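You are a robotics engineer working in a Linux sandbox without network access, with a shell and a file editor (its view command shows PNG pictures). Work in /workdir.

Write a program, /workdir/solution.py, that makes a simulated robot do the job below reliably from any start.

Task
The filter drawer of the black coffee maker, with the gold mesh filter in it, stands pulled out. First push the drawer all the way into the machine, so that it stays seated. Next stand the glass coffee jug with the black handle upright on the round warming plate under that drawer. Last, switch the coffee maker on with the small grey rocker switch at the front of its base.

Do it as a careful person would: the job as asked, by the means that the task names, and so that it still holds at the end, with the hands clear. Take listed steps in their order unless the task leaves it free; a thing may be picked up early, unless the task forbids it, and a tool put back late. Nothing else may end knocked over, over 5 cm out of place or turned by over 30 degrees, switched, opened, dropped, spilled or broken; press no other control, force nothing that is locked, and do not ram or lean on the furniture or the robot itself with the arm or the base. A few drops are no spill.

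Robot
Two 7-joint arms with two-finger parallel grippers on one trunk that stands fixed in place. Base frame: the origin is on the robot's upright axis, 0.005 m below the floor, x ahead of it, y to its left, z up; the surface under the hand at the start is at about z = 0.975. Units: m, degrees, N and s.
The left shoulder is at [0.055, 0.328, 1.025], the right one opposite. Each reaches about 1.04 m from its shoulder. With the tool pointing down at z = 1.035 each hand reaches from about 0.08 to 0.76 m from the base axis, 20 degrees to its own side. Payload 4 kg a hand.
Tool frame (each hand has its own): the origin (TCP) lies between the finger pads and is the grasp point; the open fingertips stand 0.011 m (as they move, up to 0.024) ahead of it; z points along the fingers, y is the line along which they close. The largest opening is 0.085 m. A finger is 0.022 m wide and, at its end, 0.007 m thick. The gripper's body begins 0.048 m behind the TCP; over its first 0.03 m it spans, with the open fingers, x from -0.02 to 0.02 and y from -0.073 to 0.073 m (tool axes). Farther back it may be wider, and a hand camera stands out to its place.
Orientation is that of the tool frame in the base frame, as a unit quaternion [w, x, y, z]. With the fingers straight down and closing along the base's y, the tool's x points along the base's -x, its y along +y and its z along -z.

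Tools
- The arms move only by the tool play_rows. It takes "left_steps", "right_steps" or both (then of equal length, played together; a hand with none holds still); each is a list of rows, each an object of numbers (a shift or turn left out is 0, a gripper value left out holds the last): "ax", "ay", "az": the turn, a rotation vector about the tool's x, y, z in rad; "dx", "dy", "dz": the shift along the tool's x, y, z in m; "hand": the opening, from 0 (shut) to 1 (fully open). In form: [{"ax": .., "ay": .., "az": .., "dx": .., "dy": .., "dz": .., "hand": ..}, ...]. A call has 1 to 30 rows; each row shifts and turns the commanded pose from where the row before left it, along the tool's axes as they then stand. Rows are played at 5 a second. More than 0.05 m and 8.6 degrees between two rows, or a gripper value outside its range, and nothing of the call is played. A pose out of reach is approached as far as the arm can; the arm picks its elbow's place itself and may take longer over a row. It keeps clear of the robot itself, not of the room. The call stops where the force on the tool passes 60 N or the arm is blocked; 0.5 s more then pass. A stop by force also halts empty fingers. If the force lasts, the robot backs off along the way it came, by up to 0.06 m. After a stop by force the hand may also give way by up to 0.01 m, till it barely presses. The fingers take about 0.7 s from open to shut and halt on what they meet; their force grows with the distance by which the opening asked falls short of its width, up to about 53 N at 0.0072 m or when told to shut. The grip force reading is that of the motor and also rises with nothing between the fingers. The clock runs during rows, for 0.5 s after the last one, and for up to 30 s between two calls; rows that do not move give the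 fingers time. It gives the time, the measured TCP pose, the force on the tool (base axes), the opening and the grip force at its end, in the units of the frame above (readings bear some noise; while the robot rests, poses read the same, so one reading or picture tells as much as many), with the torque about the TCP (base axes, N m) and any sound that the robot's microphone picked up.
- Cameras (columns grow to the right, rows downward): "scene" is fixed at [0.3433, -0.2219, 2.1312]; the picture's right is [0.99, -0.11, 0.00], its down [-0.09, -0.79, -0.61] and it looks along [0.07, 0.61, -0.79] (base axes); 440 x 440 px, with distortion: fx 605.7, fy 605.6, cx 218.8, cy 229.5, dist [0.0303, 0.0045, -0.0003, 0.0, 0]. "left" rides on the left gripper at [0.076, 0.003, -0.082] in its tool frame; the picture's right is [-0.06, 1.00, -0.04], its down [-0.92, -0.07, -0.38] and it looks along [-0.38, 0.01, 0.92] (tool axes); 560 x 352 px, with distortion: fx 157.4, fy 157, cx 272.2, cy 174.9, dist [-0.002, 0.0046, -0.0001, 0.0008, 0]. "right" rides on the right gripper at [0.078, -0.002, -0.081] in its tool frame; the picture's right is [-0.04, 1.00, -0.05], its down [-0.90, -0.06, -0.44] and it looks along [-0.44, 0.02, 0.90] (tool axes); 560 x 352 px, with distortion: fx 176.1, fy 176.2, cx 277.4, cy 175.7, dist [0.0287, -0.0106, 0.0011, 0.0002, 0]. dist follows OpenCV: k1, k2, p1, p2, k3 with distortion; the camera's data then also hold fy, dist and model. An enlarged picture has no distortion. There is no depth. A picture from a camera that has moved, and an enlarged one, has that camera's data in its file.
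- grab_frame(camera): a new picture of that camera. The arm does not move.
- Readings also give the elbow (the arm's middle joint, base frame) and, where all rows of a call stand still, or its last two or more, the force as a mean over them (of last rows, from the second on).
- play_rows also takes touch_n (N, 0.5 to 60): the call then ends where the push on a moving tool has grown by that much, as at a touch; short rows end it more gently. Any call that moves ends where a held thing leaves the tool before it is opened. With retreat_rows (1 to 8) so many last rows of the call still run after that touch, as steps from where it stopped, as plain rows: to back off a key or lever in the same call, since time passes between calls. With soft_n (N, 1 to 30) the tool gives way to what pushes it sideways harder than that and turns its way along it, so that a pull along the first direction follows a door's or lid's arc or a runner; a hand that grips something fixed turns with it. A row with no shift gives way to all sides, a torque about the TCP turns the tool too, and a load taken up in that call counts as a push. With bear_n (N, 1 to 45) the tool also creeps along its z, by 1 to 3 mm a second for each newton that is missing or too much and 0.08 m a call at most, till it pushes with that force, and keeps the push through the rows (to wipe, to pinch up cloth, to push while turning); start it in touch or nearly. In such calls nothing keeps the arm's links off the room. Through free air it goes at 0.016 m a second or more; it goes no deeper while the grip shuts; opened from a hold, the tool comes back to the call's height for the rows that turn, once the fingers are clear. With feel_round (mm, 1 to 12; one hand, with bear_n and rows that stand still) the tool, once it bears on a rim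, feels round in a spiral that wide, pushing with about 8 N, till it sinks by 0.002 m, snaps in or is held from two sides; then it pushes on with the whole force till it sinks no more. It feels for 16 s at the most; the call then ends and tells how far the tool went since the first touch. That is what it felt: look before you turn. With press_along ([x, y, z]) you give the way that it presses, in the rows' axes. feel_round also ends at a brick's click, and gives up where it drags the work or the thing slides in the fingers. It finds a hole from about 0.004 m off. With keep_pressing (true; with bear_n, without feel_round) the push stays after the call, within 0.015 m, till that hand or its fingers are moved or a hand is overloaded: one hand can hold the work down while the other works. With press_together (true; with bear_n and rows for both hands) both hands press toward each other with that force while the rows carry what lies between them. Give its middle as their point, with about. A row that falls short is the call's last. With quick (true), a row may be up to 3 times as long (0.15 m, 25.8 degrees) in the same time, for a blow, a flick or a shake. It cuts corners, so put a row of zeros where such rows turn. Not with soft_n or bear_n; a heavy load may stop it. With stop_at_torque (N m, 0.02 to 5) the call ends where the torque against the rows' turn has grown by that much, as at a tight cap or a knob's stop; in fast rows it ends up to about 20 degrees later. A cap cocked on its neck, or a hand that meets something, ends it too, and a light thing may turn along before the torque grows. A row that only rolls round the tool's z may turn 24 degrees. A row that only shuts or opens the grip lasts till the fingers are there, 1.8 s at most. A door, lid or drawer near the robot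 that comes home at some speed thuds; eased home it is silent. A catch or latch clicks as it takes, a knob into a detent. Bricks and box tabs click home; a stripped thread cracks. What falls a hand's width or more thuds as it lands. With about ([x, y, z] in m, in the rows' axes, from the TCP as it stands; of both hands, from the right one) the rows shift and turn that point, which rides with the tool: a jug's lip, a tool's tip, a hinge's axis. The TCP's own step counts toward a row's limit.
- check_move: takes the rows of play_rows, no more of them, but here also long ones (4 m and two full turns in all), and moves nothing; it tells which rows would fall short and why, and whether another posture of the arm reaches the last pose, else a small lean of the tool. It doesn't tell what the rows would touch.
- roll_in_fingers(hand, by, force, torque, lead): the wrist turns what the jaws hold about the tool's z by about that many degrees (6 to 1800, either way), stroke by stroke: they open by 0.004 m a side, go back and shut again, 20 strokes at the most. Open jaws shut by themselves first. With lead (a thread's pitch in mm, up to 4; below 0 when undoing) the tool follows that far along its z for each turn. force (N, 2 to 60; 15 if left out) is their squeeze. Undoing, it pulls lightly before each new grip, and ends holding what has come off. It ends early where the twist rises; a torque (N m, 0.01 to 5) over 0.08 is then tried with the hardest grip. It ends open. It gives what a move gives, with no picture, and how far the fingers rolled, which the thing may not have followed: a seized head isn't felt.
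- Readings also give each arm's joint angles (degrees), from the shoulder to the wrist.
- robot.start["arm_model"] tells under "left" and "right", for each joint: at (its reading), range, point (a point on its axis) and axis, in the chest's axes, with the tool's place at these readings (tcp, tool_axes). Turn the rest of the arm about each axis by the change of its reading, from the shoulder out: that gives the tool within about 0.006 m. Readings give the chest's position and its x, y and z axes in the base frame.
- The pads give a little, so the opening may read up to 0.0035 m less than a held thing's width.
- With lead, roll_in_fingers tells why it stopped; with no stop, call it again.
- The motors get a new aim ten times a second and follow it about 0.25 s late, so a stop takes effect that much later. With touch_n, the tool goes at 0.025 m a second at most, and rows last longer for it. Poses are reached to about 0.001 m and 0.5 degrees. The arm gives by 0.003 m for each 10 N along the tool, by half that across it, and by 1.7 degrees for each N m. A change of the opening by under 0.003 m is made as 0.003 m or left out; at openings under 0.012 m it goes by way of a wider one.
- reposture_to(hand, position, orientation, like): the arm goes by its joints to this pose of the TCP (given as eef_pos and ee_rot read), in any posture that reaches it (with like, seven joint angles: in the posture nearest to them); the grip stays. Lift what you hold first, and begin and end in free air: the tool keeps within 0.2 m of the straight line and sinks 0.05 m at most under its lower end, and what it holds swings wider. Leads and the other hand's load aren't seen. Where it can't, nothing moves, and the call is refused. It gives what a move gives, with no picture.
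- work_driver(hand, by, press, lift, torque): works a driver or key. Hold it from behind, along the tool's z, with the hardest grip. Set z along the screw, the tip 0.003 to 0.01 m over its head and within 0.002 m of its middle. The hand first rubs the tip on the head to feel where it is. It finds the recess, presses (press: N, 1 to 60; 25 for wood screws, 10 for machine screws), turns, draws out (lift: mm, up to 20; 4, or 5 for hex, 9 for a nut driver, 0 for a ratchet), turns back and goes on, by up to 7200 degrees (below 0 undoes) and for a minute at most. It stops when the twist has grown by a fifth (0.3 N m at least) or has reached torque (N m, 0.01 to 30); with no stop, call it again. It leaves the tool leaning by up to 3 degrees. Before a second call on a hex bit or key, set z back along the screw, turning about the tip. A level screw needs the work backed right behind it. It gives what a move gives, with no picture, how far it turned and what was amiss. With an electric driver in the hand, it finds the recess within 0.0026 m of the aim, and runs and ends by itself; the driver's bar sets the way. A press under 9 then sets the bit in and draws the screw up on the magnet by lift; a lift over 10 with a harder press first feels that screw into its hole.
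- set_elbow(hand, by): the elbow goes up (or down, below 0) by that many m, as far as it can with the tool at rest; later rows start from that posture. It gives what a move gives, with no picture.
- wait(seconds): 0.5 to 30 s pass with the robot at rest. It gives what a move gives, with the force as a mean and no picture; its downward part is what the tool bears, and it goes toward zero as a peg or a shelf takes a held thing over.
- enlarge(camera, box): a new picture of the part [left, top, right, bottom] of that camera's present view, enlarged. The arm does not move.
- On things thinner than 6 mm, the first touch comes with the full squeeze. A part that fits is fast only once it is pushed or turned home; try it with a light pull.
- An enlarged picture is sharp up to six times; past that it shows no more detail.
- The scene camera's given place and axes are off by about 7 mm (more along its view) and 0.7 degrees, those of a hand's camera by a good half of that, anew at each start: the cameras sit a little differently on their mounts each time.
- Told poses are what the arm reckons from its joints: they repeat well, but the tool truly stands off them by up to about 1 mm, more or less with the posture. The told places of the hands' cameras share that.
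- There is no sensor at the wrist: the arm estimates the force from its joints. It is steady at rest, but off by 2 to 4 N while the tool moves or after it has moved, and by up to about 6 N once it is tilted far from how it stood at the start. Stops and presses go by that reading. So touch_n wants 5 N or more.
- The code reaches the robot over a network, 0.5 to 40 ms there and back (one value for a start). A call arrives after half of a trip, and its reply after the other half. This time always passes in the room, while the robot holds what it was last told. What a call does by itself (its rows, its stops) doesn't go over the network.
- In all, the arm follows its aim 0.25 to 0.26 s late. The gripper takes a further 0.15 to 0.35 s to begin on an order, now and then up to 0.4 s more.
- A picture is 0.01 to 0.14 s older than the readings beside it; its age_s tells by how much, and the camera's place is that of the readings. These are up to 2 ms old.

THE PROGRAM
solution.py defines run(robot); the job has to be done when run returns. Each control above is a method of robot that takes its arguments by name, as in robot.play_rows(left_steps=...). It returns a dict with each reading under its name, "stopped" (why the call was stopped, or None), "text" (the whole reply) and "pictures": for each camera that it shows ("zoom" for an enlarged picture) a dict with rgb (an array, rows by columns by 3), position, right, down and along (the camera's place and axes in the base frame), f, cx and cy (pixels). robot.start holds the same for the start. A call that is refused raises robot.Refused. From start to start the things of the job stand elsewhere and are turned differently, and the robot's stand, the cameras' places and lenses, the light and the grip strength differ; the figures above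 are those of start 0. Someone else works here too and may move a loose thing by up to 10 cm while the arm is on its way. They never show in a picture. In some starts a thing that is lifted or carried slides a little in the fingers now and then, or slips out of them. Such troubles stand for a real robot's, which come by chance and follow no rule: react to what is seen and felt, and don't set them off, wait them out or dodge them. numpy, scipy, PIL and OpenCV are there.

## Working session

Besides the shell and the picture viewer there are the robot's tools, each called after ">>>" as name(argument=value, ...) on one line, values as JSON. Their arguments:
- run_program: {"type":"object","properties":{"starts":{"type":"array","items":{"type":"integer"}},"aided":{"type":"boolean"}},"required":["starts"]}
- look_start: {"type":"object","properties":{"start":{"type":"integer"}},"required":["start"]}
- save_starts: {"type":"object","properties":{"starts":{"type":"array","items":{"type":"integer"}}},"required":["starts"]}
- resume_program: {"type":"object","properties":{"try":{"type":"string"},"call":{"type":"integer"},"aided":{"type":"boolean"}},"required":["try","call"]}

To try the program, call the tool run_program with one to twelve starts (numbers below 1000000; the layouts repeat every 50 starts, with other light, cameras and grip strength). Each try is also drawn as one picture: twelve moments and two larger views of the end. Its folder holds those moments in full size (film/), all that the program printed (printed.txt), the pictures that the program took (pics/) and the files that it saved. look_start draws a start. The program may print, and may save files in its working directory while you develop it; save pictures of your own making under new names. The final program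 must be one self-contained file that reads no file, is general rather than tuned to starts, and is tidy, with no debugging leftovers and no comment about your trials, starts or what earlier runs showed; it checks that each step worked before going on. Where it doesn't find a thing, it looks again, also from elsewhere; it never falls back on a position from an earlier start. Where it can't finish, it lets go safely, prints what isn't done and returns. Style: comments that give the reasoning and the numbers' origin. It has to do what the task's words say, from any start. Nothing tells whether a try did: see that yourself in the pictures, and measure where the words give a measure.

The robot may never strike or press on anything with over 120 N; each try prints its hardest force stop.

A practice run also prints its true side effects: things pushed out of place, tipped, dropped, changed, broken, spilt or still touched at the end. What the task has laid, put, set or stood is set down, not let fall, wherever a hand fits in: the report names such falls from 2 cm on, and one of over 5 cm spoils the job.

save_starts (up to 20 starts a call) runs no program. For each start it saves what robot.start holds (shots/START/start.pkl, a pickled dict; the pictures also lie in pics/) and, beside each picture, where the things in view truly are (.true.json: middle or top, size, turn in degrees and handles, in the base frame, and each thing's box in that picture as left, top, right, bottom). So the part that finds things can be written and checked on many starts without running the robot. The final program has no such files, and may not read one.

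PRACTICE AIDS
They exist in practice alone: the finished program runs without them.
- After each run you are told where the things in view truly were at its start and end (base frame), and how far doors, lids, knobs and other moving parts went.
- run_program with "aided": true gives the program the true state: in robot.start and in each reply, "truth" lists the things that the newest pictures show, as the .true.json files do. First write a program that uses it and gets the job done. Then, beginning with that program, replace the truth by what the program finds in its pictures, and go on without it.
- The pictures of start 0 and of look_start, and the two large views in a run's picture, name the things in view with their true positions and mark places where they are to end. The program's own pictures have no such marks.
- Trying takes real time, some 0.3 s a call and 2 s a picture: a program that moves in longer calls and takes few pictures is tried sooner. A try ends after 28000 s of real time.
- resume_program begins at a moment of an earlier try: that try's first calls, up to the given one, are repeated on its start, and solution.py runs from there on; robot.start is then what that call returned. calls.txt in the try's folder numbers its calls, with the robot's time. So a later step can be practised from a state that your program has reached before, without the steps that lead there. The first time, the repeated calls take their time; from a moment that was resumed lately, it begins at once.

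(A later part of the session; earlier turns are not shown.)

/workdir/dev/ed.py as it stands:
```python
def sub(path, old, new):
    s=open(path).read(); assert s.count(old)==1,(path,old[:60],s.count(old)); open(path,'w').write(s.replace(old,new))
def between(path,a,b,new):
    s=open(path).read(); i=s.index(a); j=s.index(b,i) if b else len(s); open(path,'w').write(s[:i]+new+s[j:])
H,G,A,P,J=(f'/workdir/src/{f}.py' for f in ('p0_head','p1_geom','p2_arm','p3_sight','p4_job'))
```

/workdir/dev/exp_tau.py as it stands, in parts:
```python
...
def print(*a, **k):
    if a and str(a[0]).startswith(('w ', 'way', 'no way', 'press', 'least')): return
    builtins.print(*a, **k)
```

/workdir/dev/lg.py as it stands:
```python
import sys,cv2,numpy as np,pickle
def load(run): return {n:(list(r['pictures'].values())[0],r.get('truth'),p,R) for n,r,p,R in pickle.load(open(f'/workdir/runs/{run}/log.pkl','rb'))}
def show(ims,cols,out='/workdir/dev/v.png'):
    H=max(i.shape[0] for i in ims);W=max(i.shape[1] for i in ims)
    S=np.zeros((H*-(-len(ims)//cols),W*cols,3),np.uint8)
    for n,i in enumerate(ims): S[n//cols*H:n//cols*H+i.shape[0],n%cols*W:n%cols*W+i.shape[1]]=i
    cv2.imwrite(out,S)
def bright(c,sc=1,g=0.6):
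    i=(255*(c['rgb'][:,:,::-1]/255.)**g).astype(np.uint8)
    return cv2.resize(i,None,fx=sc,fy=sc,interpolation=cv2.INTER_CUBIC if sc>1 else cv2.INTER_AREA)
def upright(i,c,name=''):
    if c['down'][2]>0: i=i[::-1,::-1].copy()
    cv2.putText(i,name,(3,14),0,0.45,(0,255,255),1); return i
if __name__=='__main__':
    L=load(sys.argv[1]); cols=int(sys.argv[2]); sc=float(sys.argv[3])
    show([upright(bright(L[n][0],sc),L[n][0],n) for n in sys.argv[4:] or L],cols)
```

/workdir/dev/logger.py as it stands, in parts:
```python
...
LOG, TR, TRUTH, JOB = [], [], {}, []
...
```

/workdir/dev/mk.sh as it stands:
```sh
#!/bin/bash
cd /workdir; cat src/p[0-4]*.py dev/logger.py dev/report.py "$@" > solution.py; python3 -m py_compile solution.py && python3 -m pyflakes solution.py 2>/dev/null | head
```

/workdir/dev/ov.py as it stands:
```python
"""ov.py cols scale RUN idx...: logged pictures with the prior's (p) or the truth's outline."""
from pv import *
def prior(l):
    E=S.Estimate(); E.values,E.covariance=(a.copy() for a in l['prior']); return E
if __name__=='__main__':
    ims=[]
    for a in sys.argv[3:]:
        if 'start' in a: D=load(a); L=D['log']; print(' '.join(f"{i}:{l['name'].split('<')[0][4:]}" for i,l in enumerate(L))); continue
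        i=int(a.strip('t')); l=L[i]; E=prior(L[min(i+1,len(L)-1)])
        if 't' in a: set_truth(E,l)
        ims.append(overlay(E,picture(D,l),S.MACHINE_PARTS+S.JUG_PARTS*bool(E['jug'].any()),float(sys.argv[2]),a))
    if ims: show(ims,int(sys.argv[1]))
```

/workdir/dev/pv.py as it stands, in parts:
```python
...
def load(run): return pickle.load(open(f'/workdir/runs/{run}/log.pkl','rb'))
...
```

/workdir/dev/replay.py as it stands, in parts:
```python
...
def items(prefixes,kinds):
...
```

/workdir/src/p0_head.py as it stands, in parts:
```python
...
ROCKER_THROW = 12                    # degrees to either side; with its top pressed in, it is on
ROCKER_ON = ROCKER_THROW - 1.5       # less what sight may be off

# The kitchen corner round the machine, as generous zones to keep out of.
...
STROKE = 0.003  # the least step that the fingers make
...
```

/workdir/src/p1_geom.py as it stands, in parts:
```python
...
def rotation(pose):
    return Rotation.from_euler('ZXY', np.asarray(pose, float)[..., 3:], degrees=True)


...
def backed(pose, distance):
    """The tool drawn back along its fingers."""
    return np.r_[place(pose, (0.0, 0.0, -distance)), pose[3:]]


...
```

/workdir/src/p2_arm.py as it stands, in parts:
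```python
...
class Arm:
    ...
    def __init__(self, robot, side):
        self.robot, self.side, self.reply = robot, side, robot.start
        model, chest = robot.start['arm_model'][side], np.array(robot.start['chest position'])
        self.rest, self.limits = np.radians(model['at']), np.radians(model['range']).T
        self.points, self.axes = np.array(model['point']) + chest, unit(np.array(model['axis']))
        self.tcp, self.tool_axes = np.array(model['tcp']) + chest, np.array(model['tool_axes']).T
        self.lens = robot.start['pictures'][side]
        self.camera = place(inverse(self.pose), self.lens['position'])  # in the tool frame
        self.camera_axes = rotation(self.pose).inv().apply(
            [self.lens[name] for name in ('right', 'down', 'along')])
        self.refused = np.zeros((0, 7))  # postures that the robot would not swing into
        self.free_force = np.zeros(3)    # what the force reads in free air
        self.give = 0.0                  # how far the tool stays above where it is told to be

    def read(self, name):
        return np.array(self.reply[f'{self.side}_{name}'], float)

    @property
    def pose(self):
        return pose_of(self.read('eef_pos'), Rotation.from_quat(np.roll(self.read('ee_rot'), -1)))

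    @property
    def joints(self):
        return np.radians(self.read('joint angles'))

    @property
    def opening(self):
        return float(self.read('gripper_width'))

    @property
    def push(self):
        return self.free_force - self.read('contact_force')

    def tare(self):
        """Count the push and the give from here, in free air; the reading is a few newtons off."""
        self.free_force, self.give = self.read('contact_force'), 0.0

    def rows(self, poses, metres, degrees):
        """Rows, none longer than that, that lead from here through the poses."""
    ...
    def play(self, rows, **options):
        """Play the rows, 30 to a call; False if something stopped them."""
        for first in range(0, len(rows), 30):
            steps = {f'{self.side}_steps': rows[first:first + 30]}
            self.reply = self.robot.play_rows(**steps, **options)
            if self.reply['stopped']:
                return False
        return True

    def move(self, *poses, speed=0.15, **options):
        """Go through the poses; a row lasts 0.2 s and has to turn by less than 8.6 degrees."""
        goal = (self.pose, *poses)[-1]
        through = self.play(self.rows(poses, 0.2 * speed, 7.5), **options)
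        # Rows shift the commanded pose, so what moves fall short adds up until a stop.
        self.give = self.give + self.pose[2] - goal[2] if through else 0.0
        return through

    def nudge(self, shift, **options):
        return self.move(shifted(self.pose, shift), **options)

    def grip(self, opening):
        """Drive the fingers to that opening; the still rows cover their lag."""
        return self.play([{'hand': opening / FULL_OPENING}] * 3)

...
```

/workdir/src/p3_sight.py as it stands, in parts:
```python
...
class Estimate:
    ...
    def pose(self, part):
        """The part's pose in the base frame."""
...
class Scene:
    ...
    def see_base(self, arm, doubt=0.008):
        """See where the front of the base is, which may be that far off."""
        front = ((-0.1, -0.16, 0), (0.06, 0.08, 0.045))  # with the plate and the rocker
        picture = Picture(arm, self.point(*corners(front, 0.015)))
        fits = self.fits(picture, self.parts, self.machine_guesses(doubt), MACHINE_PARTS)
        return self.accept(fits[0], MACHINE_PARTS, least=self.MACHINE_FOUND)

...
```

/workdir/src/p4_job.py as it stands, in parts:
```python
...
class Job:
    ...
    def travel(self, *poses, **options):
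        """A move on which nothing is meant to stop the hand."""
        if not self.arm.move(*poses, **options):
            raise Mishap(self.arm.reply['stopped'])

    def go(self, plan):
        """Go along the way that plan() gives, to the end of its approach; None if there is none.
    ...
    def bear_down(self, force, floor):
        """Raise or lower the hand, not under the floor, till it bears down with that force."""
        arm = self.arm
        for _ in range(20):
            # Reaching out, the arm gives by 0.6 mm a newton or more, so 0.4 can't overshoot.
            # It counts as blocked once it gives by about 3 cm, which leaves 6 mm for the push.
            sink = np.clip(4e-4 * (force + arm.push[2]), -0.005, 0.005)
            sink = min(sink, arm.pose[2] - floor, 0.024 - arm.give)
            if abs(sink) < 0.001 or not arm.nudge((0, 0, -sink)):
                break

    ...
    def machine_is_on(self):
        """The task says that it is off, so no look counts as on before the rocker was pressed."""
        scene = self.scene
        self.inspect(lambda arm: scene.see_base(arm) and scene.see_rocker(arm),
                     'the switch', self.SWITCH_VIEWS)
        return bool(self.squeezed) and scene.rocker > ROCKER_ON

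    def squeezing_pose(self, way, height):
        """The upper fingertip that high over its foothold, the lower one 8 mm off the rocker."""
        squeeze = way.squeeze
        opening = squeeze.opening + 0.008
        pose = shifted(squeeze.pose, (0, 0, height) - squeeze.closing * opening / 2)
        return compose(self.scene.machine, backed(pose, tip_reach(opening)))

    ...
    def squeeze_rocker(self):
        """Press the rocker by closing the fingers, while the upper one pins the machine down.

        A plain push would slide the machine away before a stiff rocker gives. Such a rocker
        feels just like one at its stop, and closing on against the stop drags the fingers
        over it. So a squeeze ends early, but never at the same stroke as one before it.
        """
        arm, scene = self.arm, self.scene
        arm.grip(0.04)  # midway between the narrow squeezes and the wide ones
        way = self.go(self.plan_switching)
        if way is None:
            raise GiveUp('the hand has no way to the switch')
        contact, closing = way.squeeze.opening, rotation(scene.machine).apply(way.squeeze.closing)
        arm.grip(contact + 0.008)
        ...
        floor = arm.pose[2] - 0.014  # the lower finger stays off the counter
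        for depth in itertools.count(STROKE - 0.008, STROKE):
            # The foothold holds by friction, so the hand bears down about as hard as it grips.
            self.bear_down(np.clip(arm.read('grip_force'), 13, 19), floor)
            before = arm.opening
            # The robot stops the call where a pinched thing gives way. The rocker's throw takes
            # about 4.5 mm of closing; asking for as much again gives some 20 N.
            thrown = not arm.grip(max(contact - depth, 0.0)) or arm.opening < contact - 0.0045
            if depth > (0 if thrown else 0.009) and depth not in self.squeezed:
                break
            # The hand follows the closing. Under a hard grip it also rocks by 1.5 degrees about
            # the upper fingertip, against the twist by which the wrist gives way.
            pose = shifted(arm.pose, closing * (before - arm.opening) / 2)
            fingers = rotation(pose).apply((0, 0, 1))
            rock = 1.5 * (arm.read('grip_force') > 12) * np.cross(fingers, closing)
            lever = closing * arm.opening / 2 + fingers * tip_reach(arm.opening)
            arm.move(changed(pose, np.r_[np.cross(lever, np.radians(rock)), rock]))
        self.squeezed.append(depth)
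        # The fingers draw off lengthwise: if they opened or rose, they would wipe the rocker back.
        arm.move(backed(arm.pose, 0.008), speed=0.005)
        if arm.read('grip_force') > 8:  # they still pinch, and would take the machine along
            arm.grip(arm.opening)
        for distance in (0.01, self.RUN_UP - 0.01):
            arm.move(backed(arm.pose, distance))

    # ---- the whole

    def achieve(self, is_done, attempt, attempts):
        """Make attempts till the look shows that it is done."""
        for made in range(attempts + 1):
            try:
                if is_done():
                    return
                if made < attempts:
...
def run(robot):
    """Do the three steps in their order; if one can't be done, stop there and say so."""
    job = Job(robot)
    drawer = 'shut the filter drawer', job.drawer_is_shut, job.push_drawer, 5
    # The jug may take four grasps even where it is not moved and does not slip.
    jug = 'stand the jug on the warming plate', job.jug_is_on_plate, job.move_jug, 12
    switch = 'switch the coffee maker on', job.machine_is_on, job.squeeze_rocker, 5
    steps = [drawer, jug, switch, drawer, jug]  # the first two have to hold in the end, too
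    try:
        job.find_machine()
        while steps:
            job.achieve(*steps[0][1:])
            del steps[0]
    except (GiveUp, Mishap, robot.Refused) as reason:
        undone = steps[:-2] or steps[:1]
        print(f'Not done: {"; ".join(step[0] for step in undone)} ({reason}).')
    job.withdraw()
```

```bash
cd /workdir/dev && python3 - <<'EOF'
from ed import *
sub(A,"""        self.give = 0.0                  # how far the tool stays above where it is told to be
""","""        self.aim = self.pose[:3]         # where the tool is told to be
""")
sub(A,'''    def tare(self):
        """Count the push and the give from here, in free air; the reading is a few newtons off."""
        self.free_force, self.give = self.read('contact_force'), 0.0
''','''    @property
    def give(self):
        return self.pose[:3] - self.aim

    def tare(self):
        """Count the push and the give from here, in free air; the reading is a few newtons off."""
        self.free_force, self.aim = self.read('contact_force'), self.pose[:3]
''')
sub(A,"""            if self.reply['stopped']:
                return False
        return True
""","""            if self.reply['stopped']:
                self.aim = self.pose[:3]
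                return False
        return True
""")
sub(A,"""        goal = (self.pose, *poses)[-1]
        through = self.play(self.rows(poses, 0.2 * speed, 7.5), **options)
        # Rows shift the commanded pose, so what moves fall short adds up until a stop.
        self.give = self.give + self.pose[2] - goal[2] if through else 0.0
        return through
""","""        if poses:  # rows shift the aim, so what moves fall short adds up until a stop
            self.aim = poses[-1][:3] - self.give
        return self.play(self.rows(poses, 0.2 * speed, 7.5), **options)
""")
sub(J,"0.024 - arm.give)","0.024 - arm.give[2])")
between(J,"        self.squeezed.append(depth)\n","    # ---- the whole",'''        self.squeezed.append(depth)
        self.leave_rocker()

    def leave_rocker(self):
        """Take the fingers off lengthwise, so that they don't wipe the rocker back."""
        arm = self.arm
        if arm.read('grip_force') > 8:  # pinching, they would snap over its top edge
            arm.grip(arm.opening + 0.001)
            arm.nudge(arm.give)
        arm.move(backed(arm.pose, 0.008), speed=0.005)
        # Where they slip off, the robot may stop the call; the last move still clears them.
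        for distance in (0.01, self.RUN_UP - 0.01):
            arm.move(backed(arm.pose, distance))

''')
sub(J,"depth not in self.squeezed:","depth not in self.squeezed[-1:]:")
sub(J,"but never at the same stroke as one before it.","but not at the same stroke as the one before it.")
sub(J,"job.squeeze_rocker, 5","job.squeeze_rocker, 8")
EOF
cat > x_release2.py <<'EOF'

_run2 = run
def run(robot):
    _run2(robot); job = JOB[0]; arm, scene = job.arm, job.scene
    import builtins, io
    out = []
    def st(tag=''):
        sw = {t['name']: t for t in arm.reply.get('truth', [])}.get('coffee maker switch', {})
        out.append(f"{tag}g{arm.read('grip_force'):.0f} r{sw.get('now', 99):.0f}")
    with contextlib.redirect_stdout(io.StringIO()):
      for variant in range(6):
        job.machine_is_on(); st('| '); arm.grip(0.04); way = job.go(job.plan_switching)
        contact, closing = way.squeeze.opening, rotation(scene.machine).apply(way.squeeze.closing)
        arm.grip(contact + 0.008); scene.see_base(arm, 0.002)
        for _ in range(2): job.travel(job.squeezing_pose(way, 0.005), touch_n=10)
        arm.tare(); floor = arm.pose[2] - 0.014
        for depth in np.arange(-0.005, 0.011, STROKE):
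            job.bear_down(13, floor); before = arm.opening
            if not arm.grip(contact - depth) and depth > 0 or arm.read('grip_force') > 13: break
            arm.nudge(closing * (before - arm.opening) / 2)
        st(f'd{1e3*depth:.0f} '); job.leave_rocker()
      job.machine_is_on(); st('| ')
    print('\n', *out)
EOF
./mk.sh dev/x_release2.py
```

```text
(no output)
```

>>> run_program(starts=[65,50,7,187], aided=true)

```text
start 65: the program ran to its end; ended at 572 s after 386 calls; force stops 0; side effects: none; picture: runs/057_start65/film.png
truly, at the start (base frame, m): filter drawer middle [0.511, 0.475, 1.224], slid to 0.1266 (shut 0.0, open 0.132); coffee carafe middle [0.435, 0.458, 1.044], turned -130.0 degrees; coffee maker switch middle [0.569, 0.478, 0.99], turned to -12.0 degrees (shut -12.0, open 12.0); floral pot lid middle [0.452, 0.171, 1.079], turned -87.0 degrees; mesh coffee filter middle [0.534, 0.476, 1.239], turned -87.0 degrees; glass turntable plate middle [0.48, -0.072, 1.041], turned -87.0 degrees; water tank middle [0.672, 0.36, 1.112], turned -87.0 degrees; glass turntable plate middle [0.48, -0.067, 1.03], turned -87.0 degrees; plastic bowl lid middle [0.683, -0.351, 1.11], turned 93.0 degrees; stemless wine glass middle [0.673, -0.226, 1.032], turned -87.0 degrees; dish rack middle [0.668, -0.469, 1.048], turned -87.0 degrees; round storage lid middle [0.637, -0.543, 1.062], turned -87.0 degrees; baking sheet middle [0.475, 0.03, 1.01], turned -86.0 degrees; baking sheet middle [0.475, 0.034, 0.998], turned -87.0 degrees; baking sheet middle [0.475, 0.038, 0.986], turned -89.0 degrees; wooden drain board middle [0.673, -0.467, 0.975], turned -87.0 degrees
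truly, at the end (base frame, m): filter drawer middle [0.646, 0.488, 1.224], slid to 0.0004 (shut 0.0, open 0.132); coffee carafe middle [0.648, 0.49, 1.086], turned -90.0 degrees; coffee maker switch middle [0.577, 0.489, 0.991], turned to 12.0 degrees (shut -12.0, open 12.0); water tank middle [0.673, 0.366, 1.112], turned -90.0 degrees; coffee maker middle [0.706, 0.45, 1.149], turned -90.0 degrees; floral pot lid middle [0.452, 0.171, 1.079], turned -87.0 degrees; glass turntable plate middle [0.48, -0.072, 1.041], turned -87.0 degrees; glass turntable plate middle [0.48, -0.067, 1.03], turned -87.0 degrees; plastic bowl lid middle [0.683, -0.351, 1.11], turned 93.0 degrees; stemless wine glass middle [0.673, -0.226, 1.032], turned -87.0 degrees; little wooden sign middle [0.725, 0.21, 1.065], turned -87.0 degrees; dish rack middle [0.668, -0.469, 1.048], turned -87.0 degrees; round storage lid middle [0.637, -0.543, 1.062], turned -87.0 degrees; wooden drain board middle [0.673, -0.467, 0.975], turned -87.0 degrees; vase of yellow flowers middle [0.809, 0.217, 1.122], turned -87.0 degrees; baking sheet middle [0.475, 0.03, 1.01], turned -86.0 degrees
truly, parts that move: filter drawer slides from 0 (shut) to 132 (open) mm: 126.6 at the start, -0 to 126.6 on the way, 0.4 at the end; coffee maker switch turns from -12 (shut) to 12 (open) degrees: -12 at the start, -12 to 12 on the way, 12 at the end
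M75 127/127; M81 126/127; M83 0/0; FJ72; - 
 turn 57 14mm p90 c3.7; swing 
 place 180 14mm p39 c2.8; swing R85 -13/-12; 
 sq c0.3 w43 24 131 130; R87 12/12; M89 0/0; 
 | g0 r12 d7 g1 r12 | g0 r12 d10 g17 r12 | g0 r12 d10 g15 r12 | g0 r12 d10 g19 r12 | g0 r12 d10 g20 r12 | g0 r12 d7 g18 r12 | g0 r12

start 50: the program ran to its end; ended at 579 s after 360 calls; force stops 0; side effects: none; picture: runs/057_start50/film.png
truly, at the start (base frame, m): filter drawer middle [0.543, 0.438, 1.231], slid to 0.114 (shut 0.0, open 0.133); coffee carafe middle [0.377, 0.472, 1.05], turned 63.0 degrees; warming plate top [0.683, 0.438, 1.018], turned -90.0 degrees; coffee maker switch middle [0.587, 0.438, 0.996], turned to -12.0 degrees (shut -12.0, open 12.0); floral pot lid middle [0.455, 0.136, 1.085], turned -90.0 degrees; mesh coffee filter middle [0.566, 0.438, 1.246], turned -90.0 degrees; glass turntable plate middle [0.471, -0.109, 1.047], turned -90.0 degrees; glass turntable plate middle [0.471, -0.105, 1.036], turned -90.0 degrees; plastic bowl lid middle [0.661, -0.4, 1.116], turned 90.0 degrees; stemless wine glass middle [0.66, -0.27, 1.038], turned -90.0 degrees; water tank middle [0.685, 0.315, 1.119], turned -90.0 degrees; dish rack middle [0.64, -0.518, 1.054], turned -90.0 degrees; round storage lid middle [0.606, -0.59, 1.068], turned -90.0 degrees; wooden drain board middle [0.646, -0.516, 0.981], turned -90.0 degrees; baking sheet middle [0.471, -0.008, 1.016], turned -89.0 degrees; drying mat middle [0.497, -0.026, 0.978], turned -90.0 degrees
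truly, at the end (base frame, m): filter drawer middle [0.663, 0.442, 1.231], slid to 0.0 (shut 0.0, open 0.133); coffee carafe middle [0.664, 0.441, 1.092], turned -92.0 degrees; warming plate top [0.688, 0.441, 1.018], turned -92.0 degrees; coffee maker switch middle [0.593, 0.444, 0.997], turned to 12.0 degrees (shut -12.0, open 12.0); water tank middle [0.686, 0.318, 1.119], turned -92.0 degrees; coffee maker middle [0.722, 0.402, 1.156], turned -92.0 degrees; glass turntable plate middle [0.471, -0.109, 1.047], turned -90.0 degrees; glass turntable plate middle [0.471, -0.105, 1.036], turned -90.0 degrees; floral pot lid middle [0.455, 0.136, 1.085], turned -90.0 degrees; plastic bowl lid middle [0.661, -0.4, 1.116], turned 90.0 degrees; stemless wine glass middle [0.66, -0.27, 1.038], turned -90.0 degrees; little wooden sign middle [0.732, 0.161, 1.078], turned -90.0 degrees; dish rack middle [0.64, -0.518, 1.054], turned -90.0 degrees; round storage lid middle [0.606, -0.59, 1.068], turned -90.0 degrees; wooden drain board middle [0.646, -0.516, 0.981], turned -90.0 degrees; baking sheet middle [0.471, -0.008, 1.016], turned -89.0 degrees
truly, parts that move: filter drawer slides from 0 (shut) to 133 (open) mm: 114 at the start, -0 to 114 on the way, 0 at the end; coffee maker switch turns from -12 (shut) to 12 (open) degrees: -12 at the start, -12 to 12 on the way, 12 at the end
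M88 112/114; M91 112/114; M87 -1/0; - 
 turn -123 14mm p90 c3.4; 
 turn -123 14mm p90 c2.8; 
 place 180 14mm p39 c2.1; R86 -12/-12; 
 sq c0.3 w44 24 131 130; R89 13/12; M87 -0/0; 
 | g0 r12 d7 g18 r12 | g0 r12 d7 g18 r12 | g0 r12 d7 g18 r12 | g0 r12 d7 g18 r12 | g0 r12 d7 g18 r12 | g0 r12 d10 g18 r12 | g0 r12

start 7: the program ran to its end; ended at 599 s after 402 calls; force stops 0; side effects: none; picture: runs/057_start7/film.png
truly, at the start (base frame, m): filter drawer middle [0.657, 0.434, 1.082], slid to 0.1069 (shut 0.0, open 0.117); coffee carafe middle [0.516, 0.439, 0.922], turned -32.0 degrees; warming plate top [0.786, 0.424, 0.893], turned -94.0 degrees; coffee maker switch middle [0.702, 0.431, 0.874], turned to -12.0 degrees (shut -12.0, open 12.0); glass turntable plate middle [0.562, -0.045, 0.918], turned -94.0 degrees; glass turntable plate middle [0.562, -0.041, 0.909], turned -94.0 degrees; floral pot lid middle [0.564, 0.17, 0.95], turned -95.0 degrees; baking sheet middle [0.569, 0.046, 0.892], turned -93.0 degrees; baking sheet middle [0.569, 0.047, 0.88], turned -94.0 degrees; baking sheet middle [0.569, 0.052, 0.87], turned -96.0 degrees; drying mat middle [0.591, 0.027, 0.858], turned -94.0 degrees
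truly, at the end (base frame, m): filter drawer middle [0.765, 0.427, 1.082], slid to 0.0 (shut 0.0, open 0.117); coffee carafe middle [0.768, 0.419, 0.959], turned -72.0 degrees; warming plate top [0.787, 0.425, 0.893], turned -95.0 degrees; coffee maker switch middle [0.703, 0.432, 0.875], turned to 12.0 degrees (shut -12.0, open 12.0); mesh coffee filter middle [0.785, 0.425, 1.095], turned -95.0 degrees; water tank middle [0.78, 0.316, 0.982], turned -95.0 degrees; coffee maker middle [0.815, 0.388, 1.015], turned -95.0 degrees; floral pot lid middle [0.564, 0.17, 0.95], turned -95.0 degrees; little wooden sign middle [0.81, 0.177, 0.945], turned -94.0 degrees; vase of yellow flowers middle [0.885, 0.174, 0.987], turned -94.0 degrees; glass turntable plate middle [0.562, -0.045, 0.918], turned -94.0 degrees; glass turntable plate middle [0.562, -0.041, 0.909], turned -94.0 degrees; towel drawer middle [0.585, 0.281, 0.67], slid to 0.0 (shut 0.0, open 0.357); baking sheet middle [0.569, 0.046, 0.892], turned -93.0 degrees; baking sheet middle [0.569, 0.052, 0.87], turned -96.0 degrees; baking sheet middle [0.569, 0.047, 0.88], turned -94.0 degrees
truly, parts that move: filter drawer slides from 0 (shut) to 117 (open) mm: 106.9 at the start, -0 to 106.9 on the way, 0 at the end; coffee maker switch turns from -12 (shut) to 12 (open) degrees: -12 at the start, -12 to 12 on the way, 12 at the end; towel drawer slides from 0 (shut) to 357 (open) mm: 0 at the start, 0 to 0 on the way, 0 at the end
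M89 120/120; M89 120/120; M81 -1/0; - 
 turn -32 12mm p90 c2.3; 
 place 203 12mm p39 c3.7; swing STOP stopped in row 3 (left hand): the held thing left the tool; ; Beginning anew: stopped in row 3 (left hand): the held thing left the tool; the commanded pose is now the measured one
J!100 30,7; 
 place 203 12mm p39 c2.8; STOP stopped in row 3 (left hand): the held thing left the tool; ; Beginning anew: stopped in row 3 (left hand): the held thing left the tool; the commanded pose is now the measured one
J!62 15,-9; 
 place 203 12mm p45 c3.6; R82 -10/-12; 
 sq c0.1 w25 16 149 -90; R83 11/10; M89 -1/0; 
 | g0 r10 d7 g16 r12 | g0 r12 d7 g16 r12 | g0 r12 d7 g17 r12 | g0 r12 d10 g25 r12 | g0 r12 d7 g16 r12 | g0 r12 d7 g17 r12 | g0 r12

start 187: the program ran to its end; ended at 581 s after 474 calls; force stops 0; side effects: none; picture: runs/057_start187/film.png
truly, at the start (base frame, m): filter drawer middle [0.858, -0.139, 1.232], slid to 0.1277 (shut 0.0, open 0.133); coffee carafe middle [0.695, -0.018, 1.051], turned -55.0 degrees; warming plate top [0.976, -0.236, 1.019], turned -129.0 degrees; coffee maker switch middle [0.902, -0.176, 0.997], turned to -12.0 degrees (shut -12.0, open 12.0); baking sheet middle [0.53, -0.447, 1.018], turned -128.0 degrees; glass turntable plate middle [0.466, -0.526, 1.048], turned -129.0 degrees; glass turntable plate middle [0.468, -0.523, 1.037], turned -129.0 degrees; baking sheet middle [0.533, -0.444, 1.005], turned -129.0 degrees; baking sheet middle [0.535, -0.441, 0.993], turned -131.0 degrees; floral pot lid middle [0.608, -0.328, 1.084], turned -129.0 degrees; drying mat middle [0.537, -0.479, 0.979], turned -129.0 degrees; dishwasher latch middle [0.165, -0.58, 0.856], slid to 0.0 (shut 0.0, open 0.059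)
truly, at the end (base frame, m): filter drawer middle [0.95, -0.22, 1.232], slid to 0.0 (shut 0.0, open 0.133); coffee carafe middle [0.946, -0.233, 1.093], turned -98.0 degrees; coffee maker switch middle [0.895, -0.177, 0.998], turned to 12.0 degrees (shut -12.0, open 12.0); water tank middle [0.895, -0.334, 1.12], turned -128.0 degrees; coffee maker middle [0.973, -0.287, 1.157], turned -128.0 degrees; floral pot lid middle [0.608, -0.328, 1.084], turned -129.0 degrees; little wooden sign middle [0.838, -0.482, 1.071], turned -129.0 degrees; vase of yellow flowers middle [0.905, -0.533, 1.126], turned -129.0 degrees; towel drawer middle [0.696, -0.239, 0.766], slid to 0.0 (shut 0.0, open 0.404); baking sheet middle [0.53, -0.447, 1.018], turned -128.0 degrees; baking sheet middle [0.533, -0.444, 1.005], turned -129.0 degrees; baking sheet middle [0.535, -0.441, 0.993], turned -131.0 degrees; coffee maker cord middle [1.001, -0.52, 1.015]
truly, parts that move: filter drawer slides from 0 (shut) to 133 (open) mm: 127.7 at the start, -0 to 127.7 on the way, 0 at the end; coffee maker switch turns from -12 (shut) to 12 (open) degrees: -12 at the start, -12 to 12 on the way, 12 at the end; dishwasher latch slides from 0 (shut) to 59 (open) mm: 0 at the start, 0 to 0 on the way, 0 at the end; towel drawer slides from 0 (shut) to 404 (open) mm: 0 at the start, 0 to 0 on the way, 0 at the end
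swing M73 8,1,5,0.5,k4 131/127; M80 7,1,1,-0.2,k1 128/127; M89 128/127; M91 -0/-0; - 
 turn -44 14mm p55 c6.2; 
 place 210 14mm p39 c2.2; R83 -11/-12; 
 sq c0.1 w25 32 137 120; R83 10/10; 
 sq c0.1 w26 40 143 110; R88 13/12; M90 -0/0; 
 | g0 r12 d7 g15 r12 | g0 r12 d10 g20 r12 | g0 r12 d7 g16 r12 | g0 r12 d10 g18 r12 | g0 r12 d7 g16 r12 | g0 r12 d7 g21 r12 | g0 r12
```

```bash
cd /workdir && grep -oh "R!\?[0-9]* -\?[0-9]*/-\?[0-9]*" runs/0{39,40,41,42,43,44,46,57}*/printed.txt | python3 -c "
import sys,collections
E=collections.defaultdict(list)
for l in sys.stdin:
    s,v=l.split(); a,b=map(int,v.split('/')); E['off' if b<=-11 else 'on' if b==12 else 'mid'].append((a-b,s,b))
for k,v in E.items(): print(k,sorted(collections.Counter(e for e,_,_ in v).items()),[x for x in v if abs(x[0])>2 or '!' in x[1] or int(x[1][-2:])<78])
print(sorted((b,e) for e,s,b in E['mid'] if b>6))
"; cd dev; cat rv.py
```

```text
off [(-1, 2), (0, 17), (1, 28), (2, 5), (3, 1), (12, 1)] [(0, 'R76', -12), (12, 'R!59', -12), (3, 'R78', -12)]
on [(0, 33), (1, 30), (2, 5), (3, 2), (6, 1)] [(1, 'R!60', 12), (1, 'R!70', 12), (1, 'R!63', 12), (2, 'R!57', 12), (3, 'R77', 12), (0, 'R!62', 12), (0, 'R75', 12), (1, 'R!68', 12), (3, 'R74', 12), (6, 'R72', 12)]
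mid [(-21, 2), (-3, 1), (-2, 1), (-1, 3), (0, 9), (1, 18), (2, 3), (3, 3)] [(3, 'R80', 4), (3, 'R!53', 4), (1, 'R!67', 11), (1, 'R!62', 11), (-3, 'R72', 3), (1, 'R77', 3), (3, 'R88', 4), (-21, 'R!69', 10), (-21, 'R!69', 10)]
[(7, 0), (8, 0), (9, -1), (9, 1), (9, 1), (10, -21), (10, -21), (10, 0), (10, 1), (10, 2), (10, 2), (11, 1), (11, 1), (11, 1), (11, 1), (11, 1), (11, 1), (11, 1), (11, 1)]
"""rv.py cols scale RUN KINDidx ...: replay those looks and draw the fit (red: marks off edges)."""
from replay import *
if os.environ.get('SM'): set_smooth(int(os.environ['SM']))
ims=[]; PICS=[]
_fit=S.Estimate.fit
def fit(self,picture,parts): self.pic=picture; return _fit(self,picture,parts)
S.Estimate.fit=fit
for a in sys.argv[3:]:
    if 'start' in a: r=a; continue
    res=one((a[0],r,int(a[1:]))); E=one.sc.last; print(r,a,np.array(res,float),{p:round(E.share([p]),2) for p in set(map(str,E.fitted.parts))})
    ims.append(overlay(E,E.pic,(),float(sys.argv[2]),f'{r} {a}',E.fitted))
show(ims,int(sys.argv[1]))
```

```bash
cd /workdir/dev && sed -n 1,45p replay.py | cut -c1-200 | grep -n "kind\|KIND" | head; python3 - <<'EOF'
from pv import *
D=load('046_start70')
print([(i,l['name'].split('<')[0]) for i,l in enumerate(D['log']) if 'rocker' in l['name'].split('<')[0]])
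EOF
```

```text
1:"""Replay all logged looks with the present code: replay.py [kinds] [run prefixes]"""
15:def items(prefixes,kinds):
23:            kind={'see_machine':'M','find_jug':'F','see_base':'B','see_rocker':'R','find_machine':'S'}.get(nm[0]) or ('H' if 'see_held_jug' in nm else 'J' if 'jug' in nm[0] else '?')
24:            if kind in kinds and 'filter drawer' in L[i]['T']: out.append((kind,r,i))
29:    kind,r,i=a
32:    if kind=='J': ok=sc.see_jug(arm,sc.jug_guess(sc.jug,(0.006, 0.006, 0.002, 6, 0, 0)))
33:    elif kind=='H': ok=sc.see_held_jug(arm,S.compose(S.inverse(sc.jug),arm.pose))
34:    elif kind=='B': ok=sc.see_base(arm,0.004 if 'push' in l['name'] else 0.002 if 'squeeze' in l['name'] else 0.008)
35:    else: ok=getattr(sc,{'M':'see_machine','F':'find_jug','R':'see_rocker','S':'find_machine'}[kind])(arm)
[(28, 'see_rocker'), (31, 'see_rocker')]
```

```bash
cd /workdir/dev && OMP_NUM_THREADS=1 python3 rv.py 2 1.2 046_start70 R28 R31
```

```text
046_start70 R28 [ 1.    0.84  1.17 -0.23 -1.45  0.4  -0.49  1.65 -0.04  0.  ] {'machine': np.float32(0.9), 'rocker': np.float32(0.84)}
046_start70 R31 [ 1.    0.72  1.85  0.99 -1.49  0.91 -0.44  6.03  0.3   0.  ] {'machine': np.float32(0.7), 'rocker': np.float32(0.72)}
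```

View /workdir/dev/v.png

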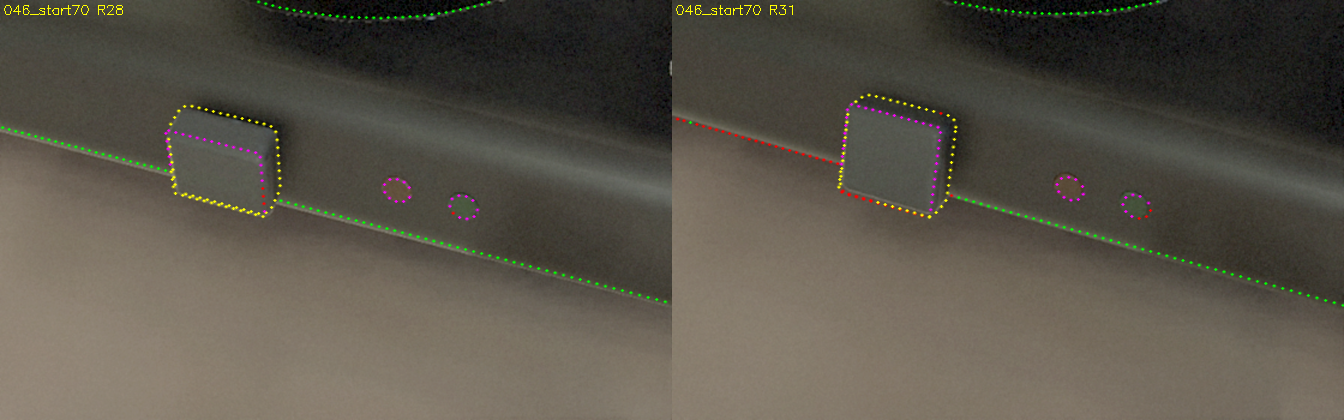

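```bash
cd /workdir/dev && python3 - <<'EOF'
from ed import *
sub(H,"ROCKER_ON = ROCKER_THROW - 1.5       # less what sight may be off\n","")
sub(J,"""        return bool(self.squeezed) and scene.rocker > ROCKER_ON
""","""        # Sight may be off by a degree or two; with every squeeze more of a shortfall is put on it.
        return bool(self.squeezed) and scene.rocker > ROCKER_THROW - 0.5 * len(self.squeezed)
""")
EOF
grep -n "ROCKER_ON" ../src/*.py; ./mk.sh; python3 - <<'EOF'
import sys; sys.path.insert(0,'/workdir/dev')
from pv import *
for p in sorted(glob.glob('/workdir/runs/046*/log.pkl')+glob.glob('/workdir/runs/057*/log.pkl')):
    D=pickle.load(open(p,'rb')); print(p.split('/')[-2],[(round(t['clock']),t['heard']) for t in D['tr'] if t['heard']])
EOF
```

```text
046_start65 [(71, 'thud')]
046_start66 []
046_start67 []
046_start68 [(67, 'thud')]
046_start69 [(72, 'thud')]
046_start70 []
046_start71 [(69, 'thud')]
046_start72 [(64, 'thud')]
057_start187 [(123, 'thud')]
057_start50 []
057_start65 [(76, 'thud')]
057_start7 [(69, 'thud')]
```

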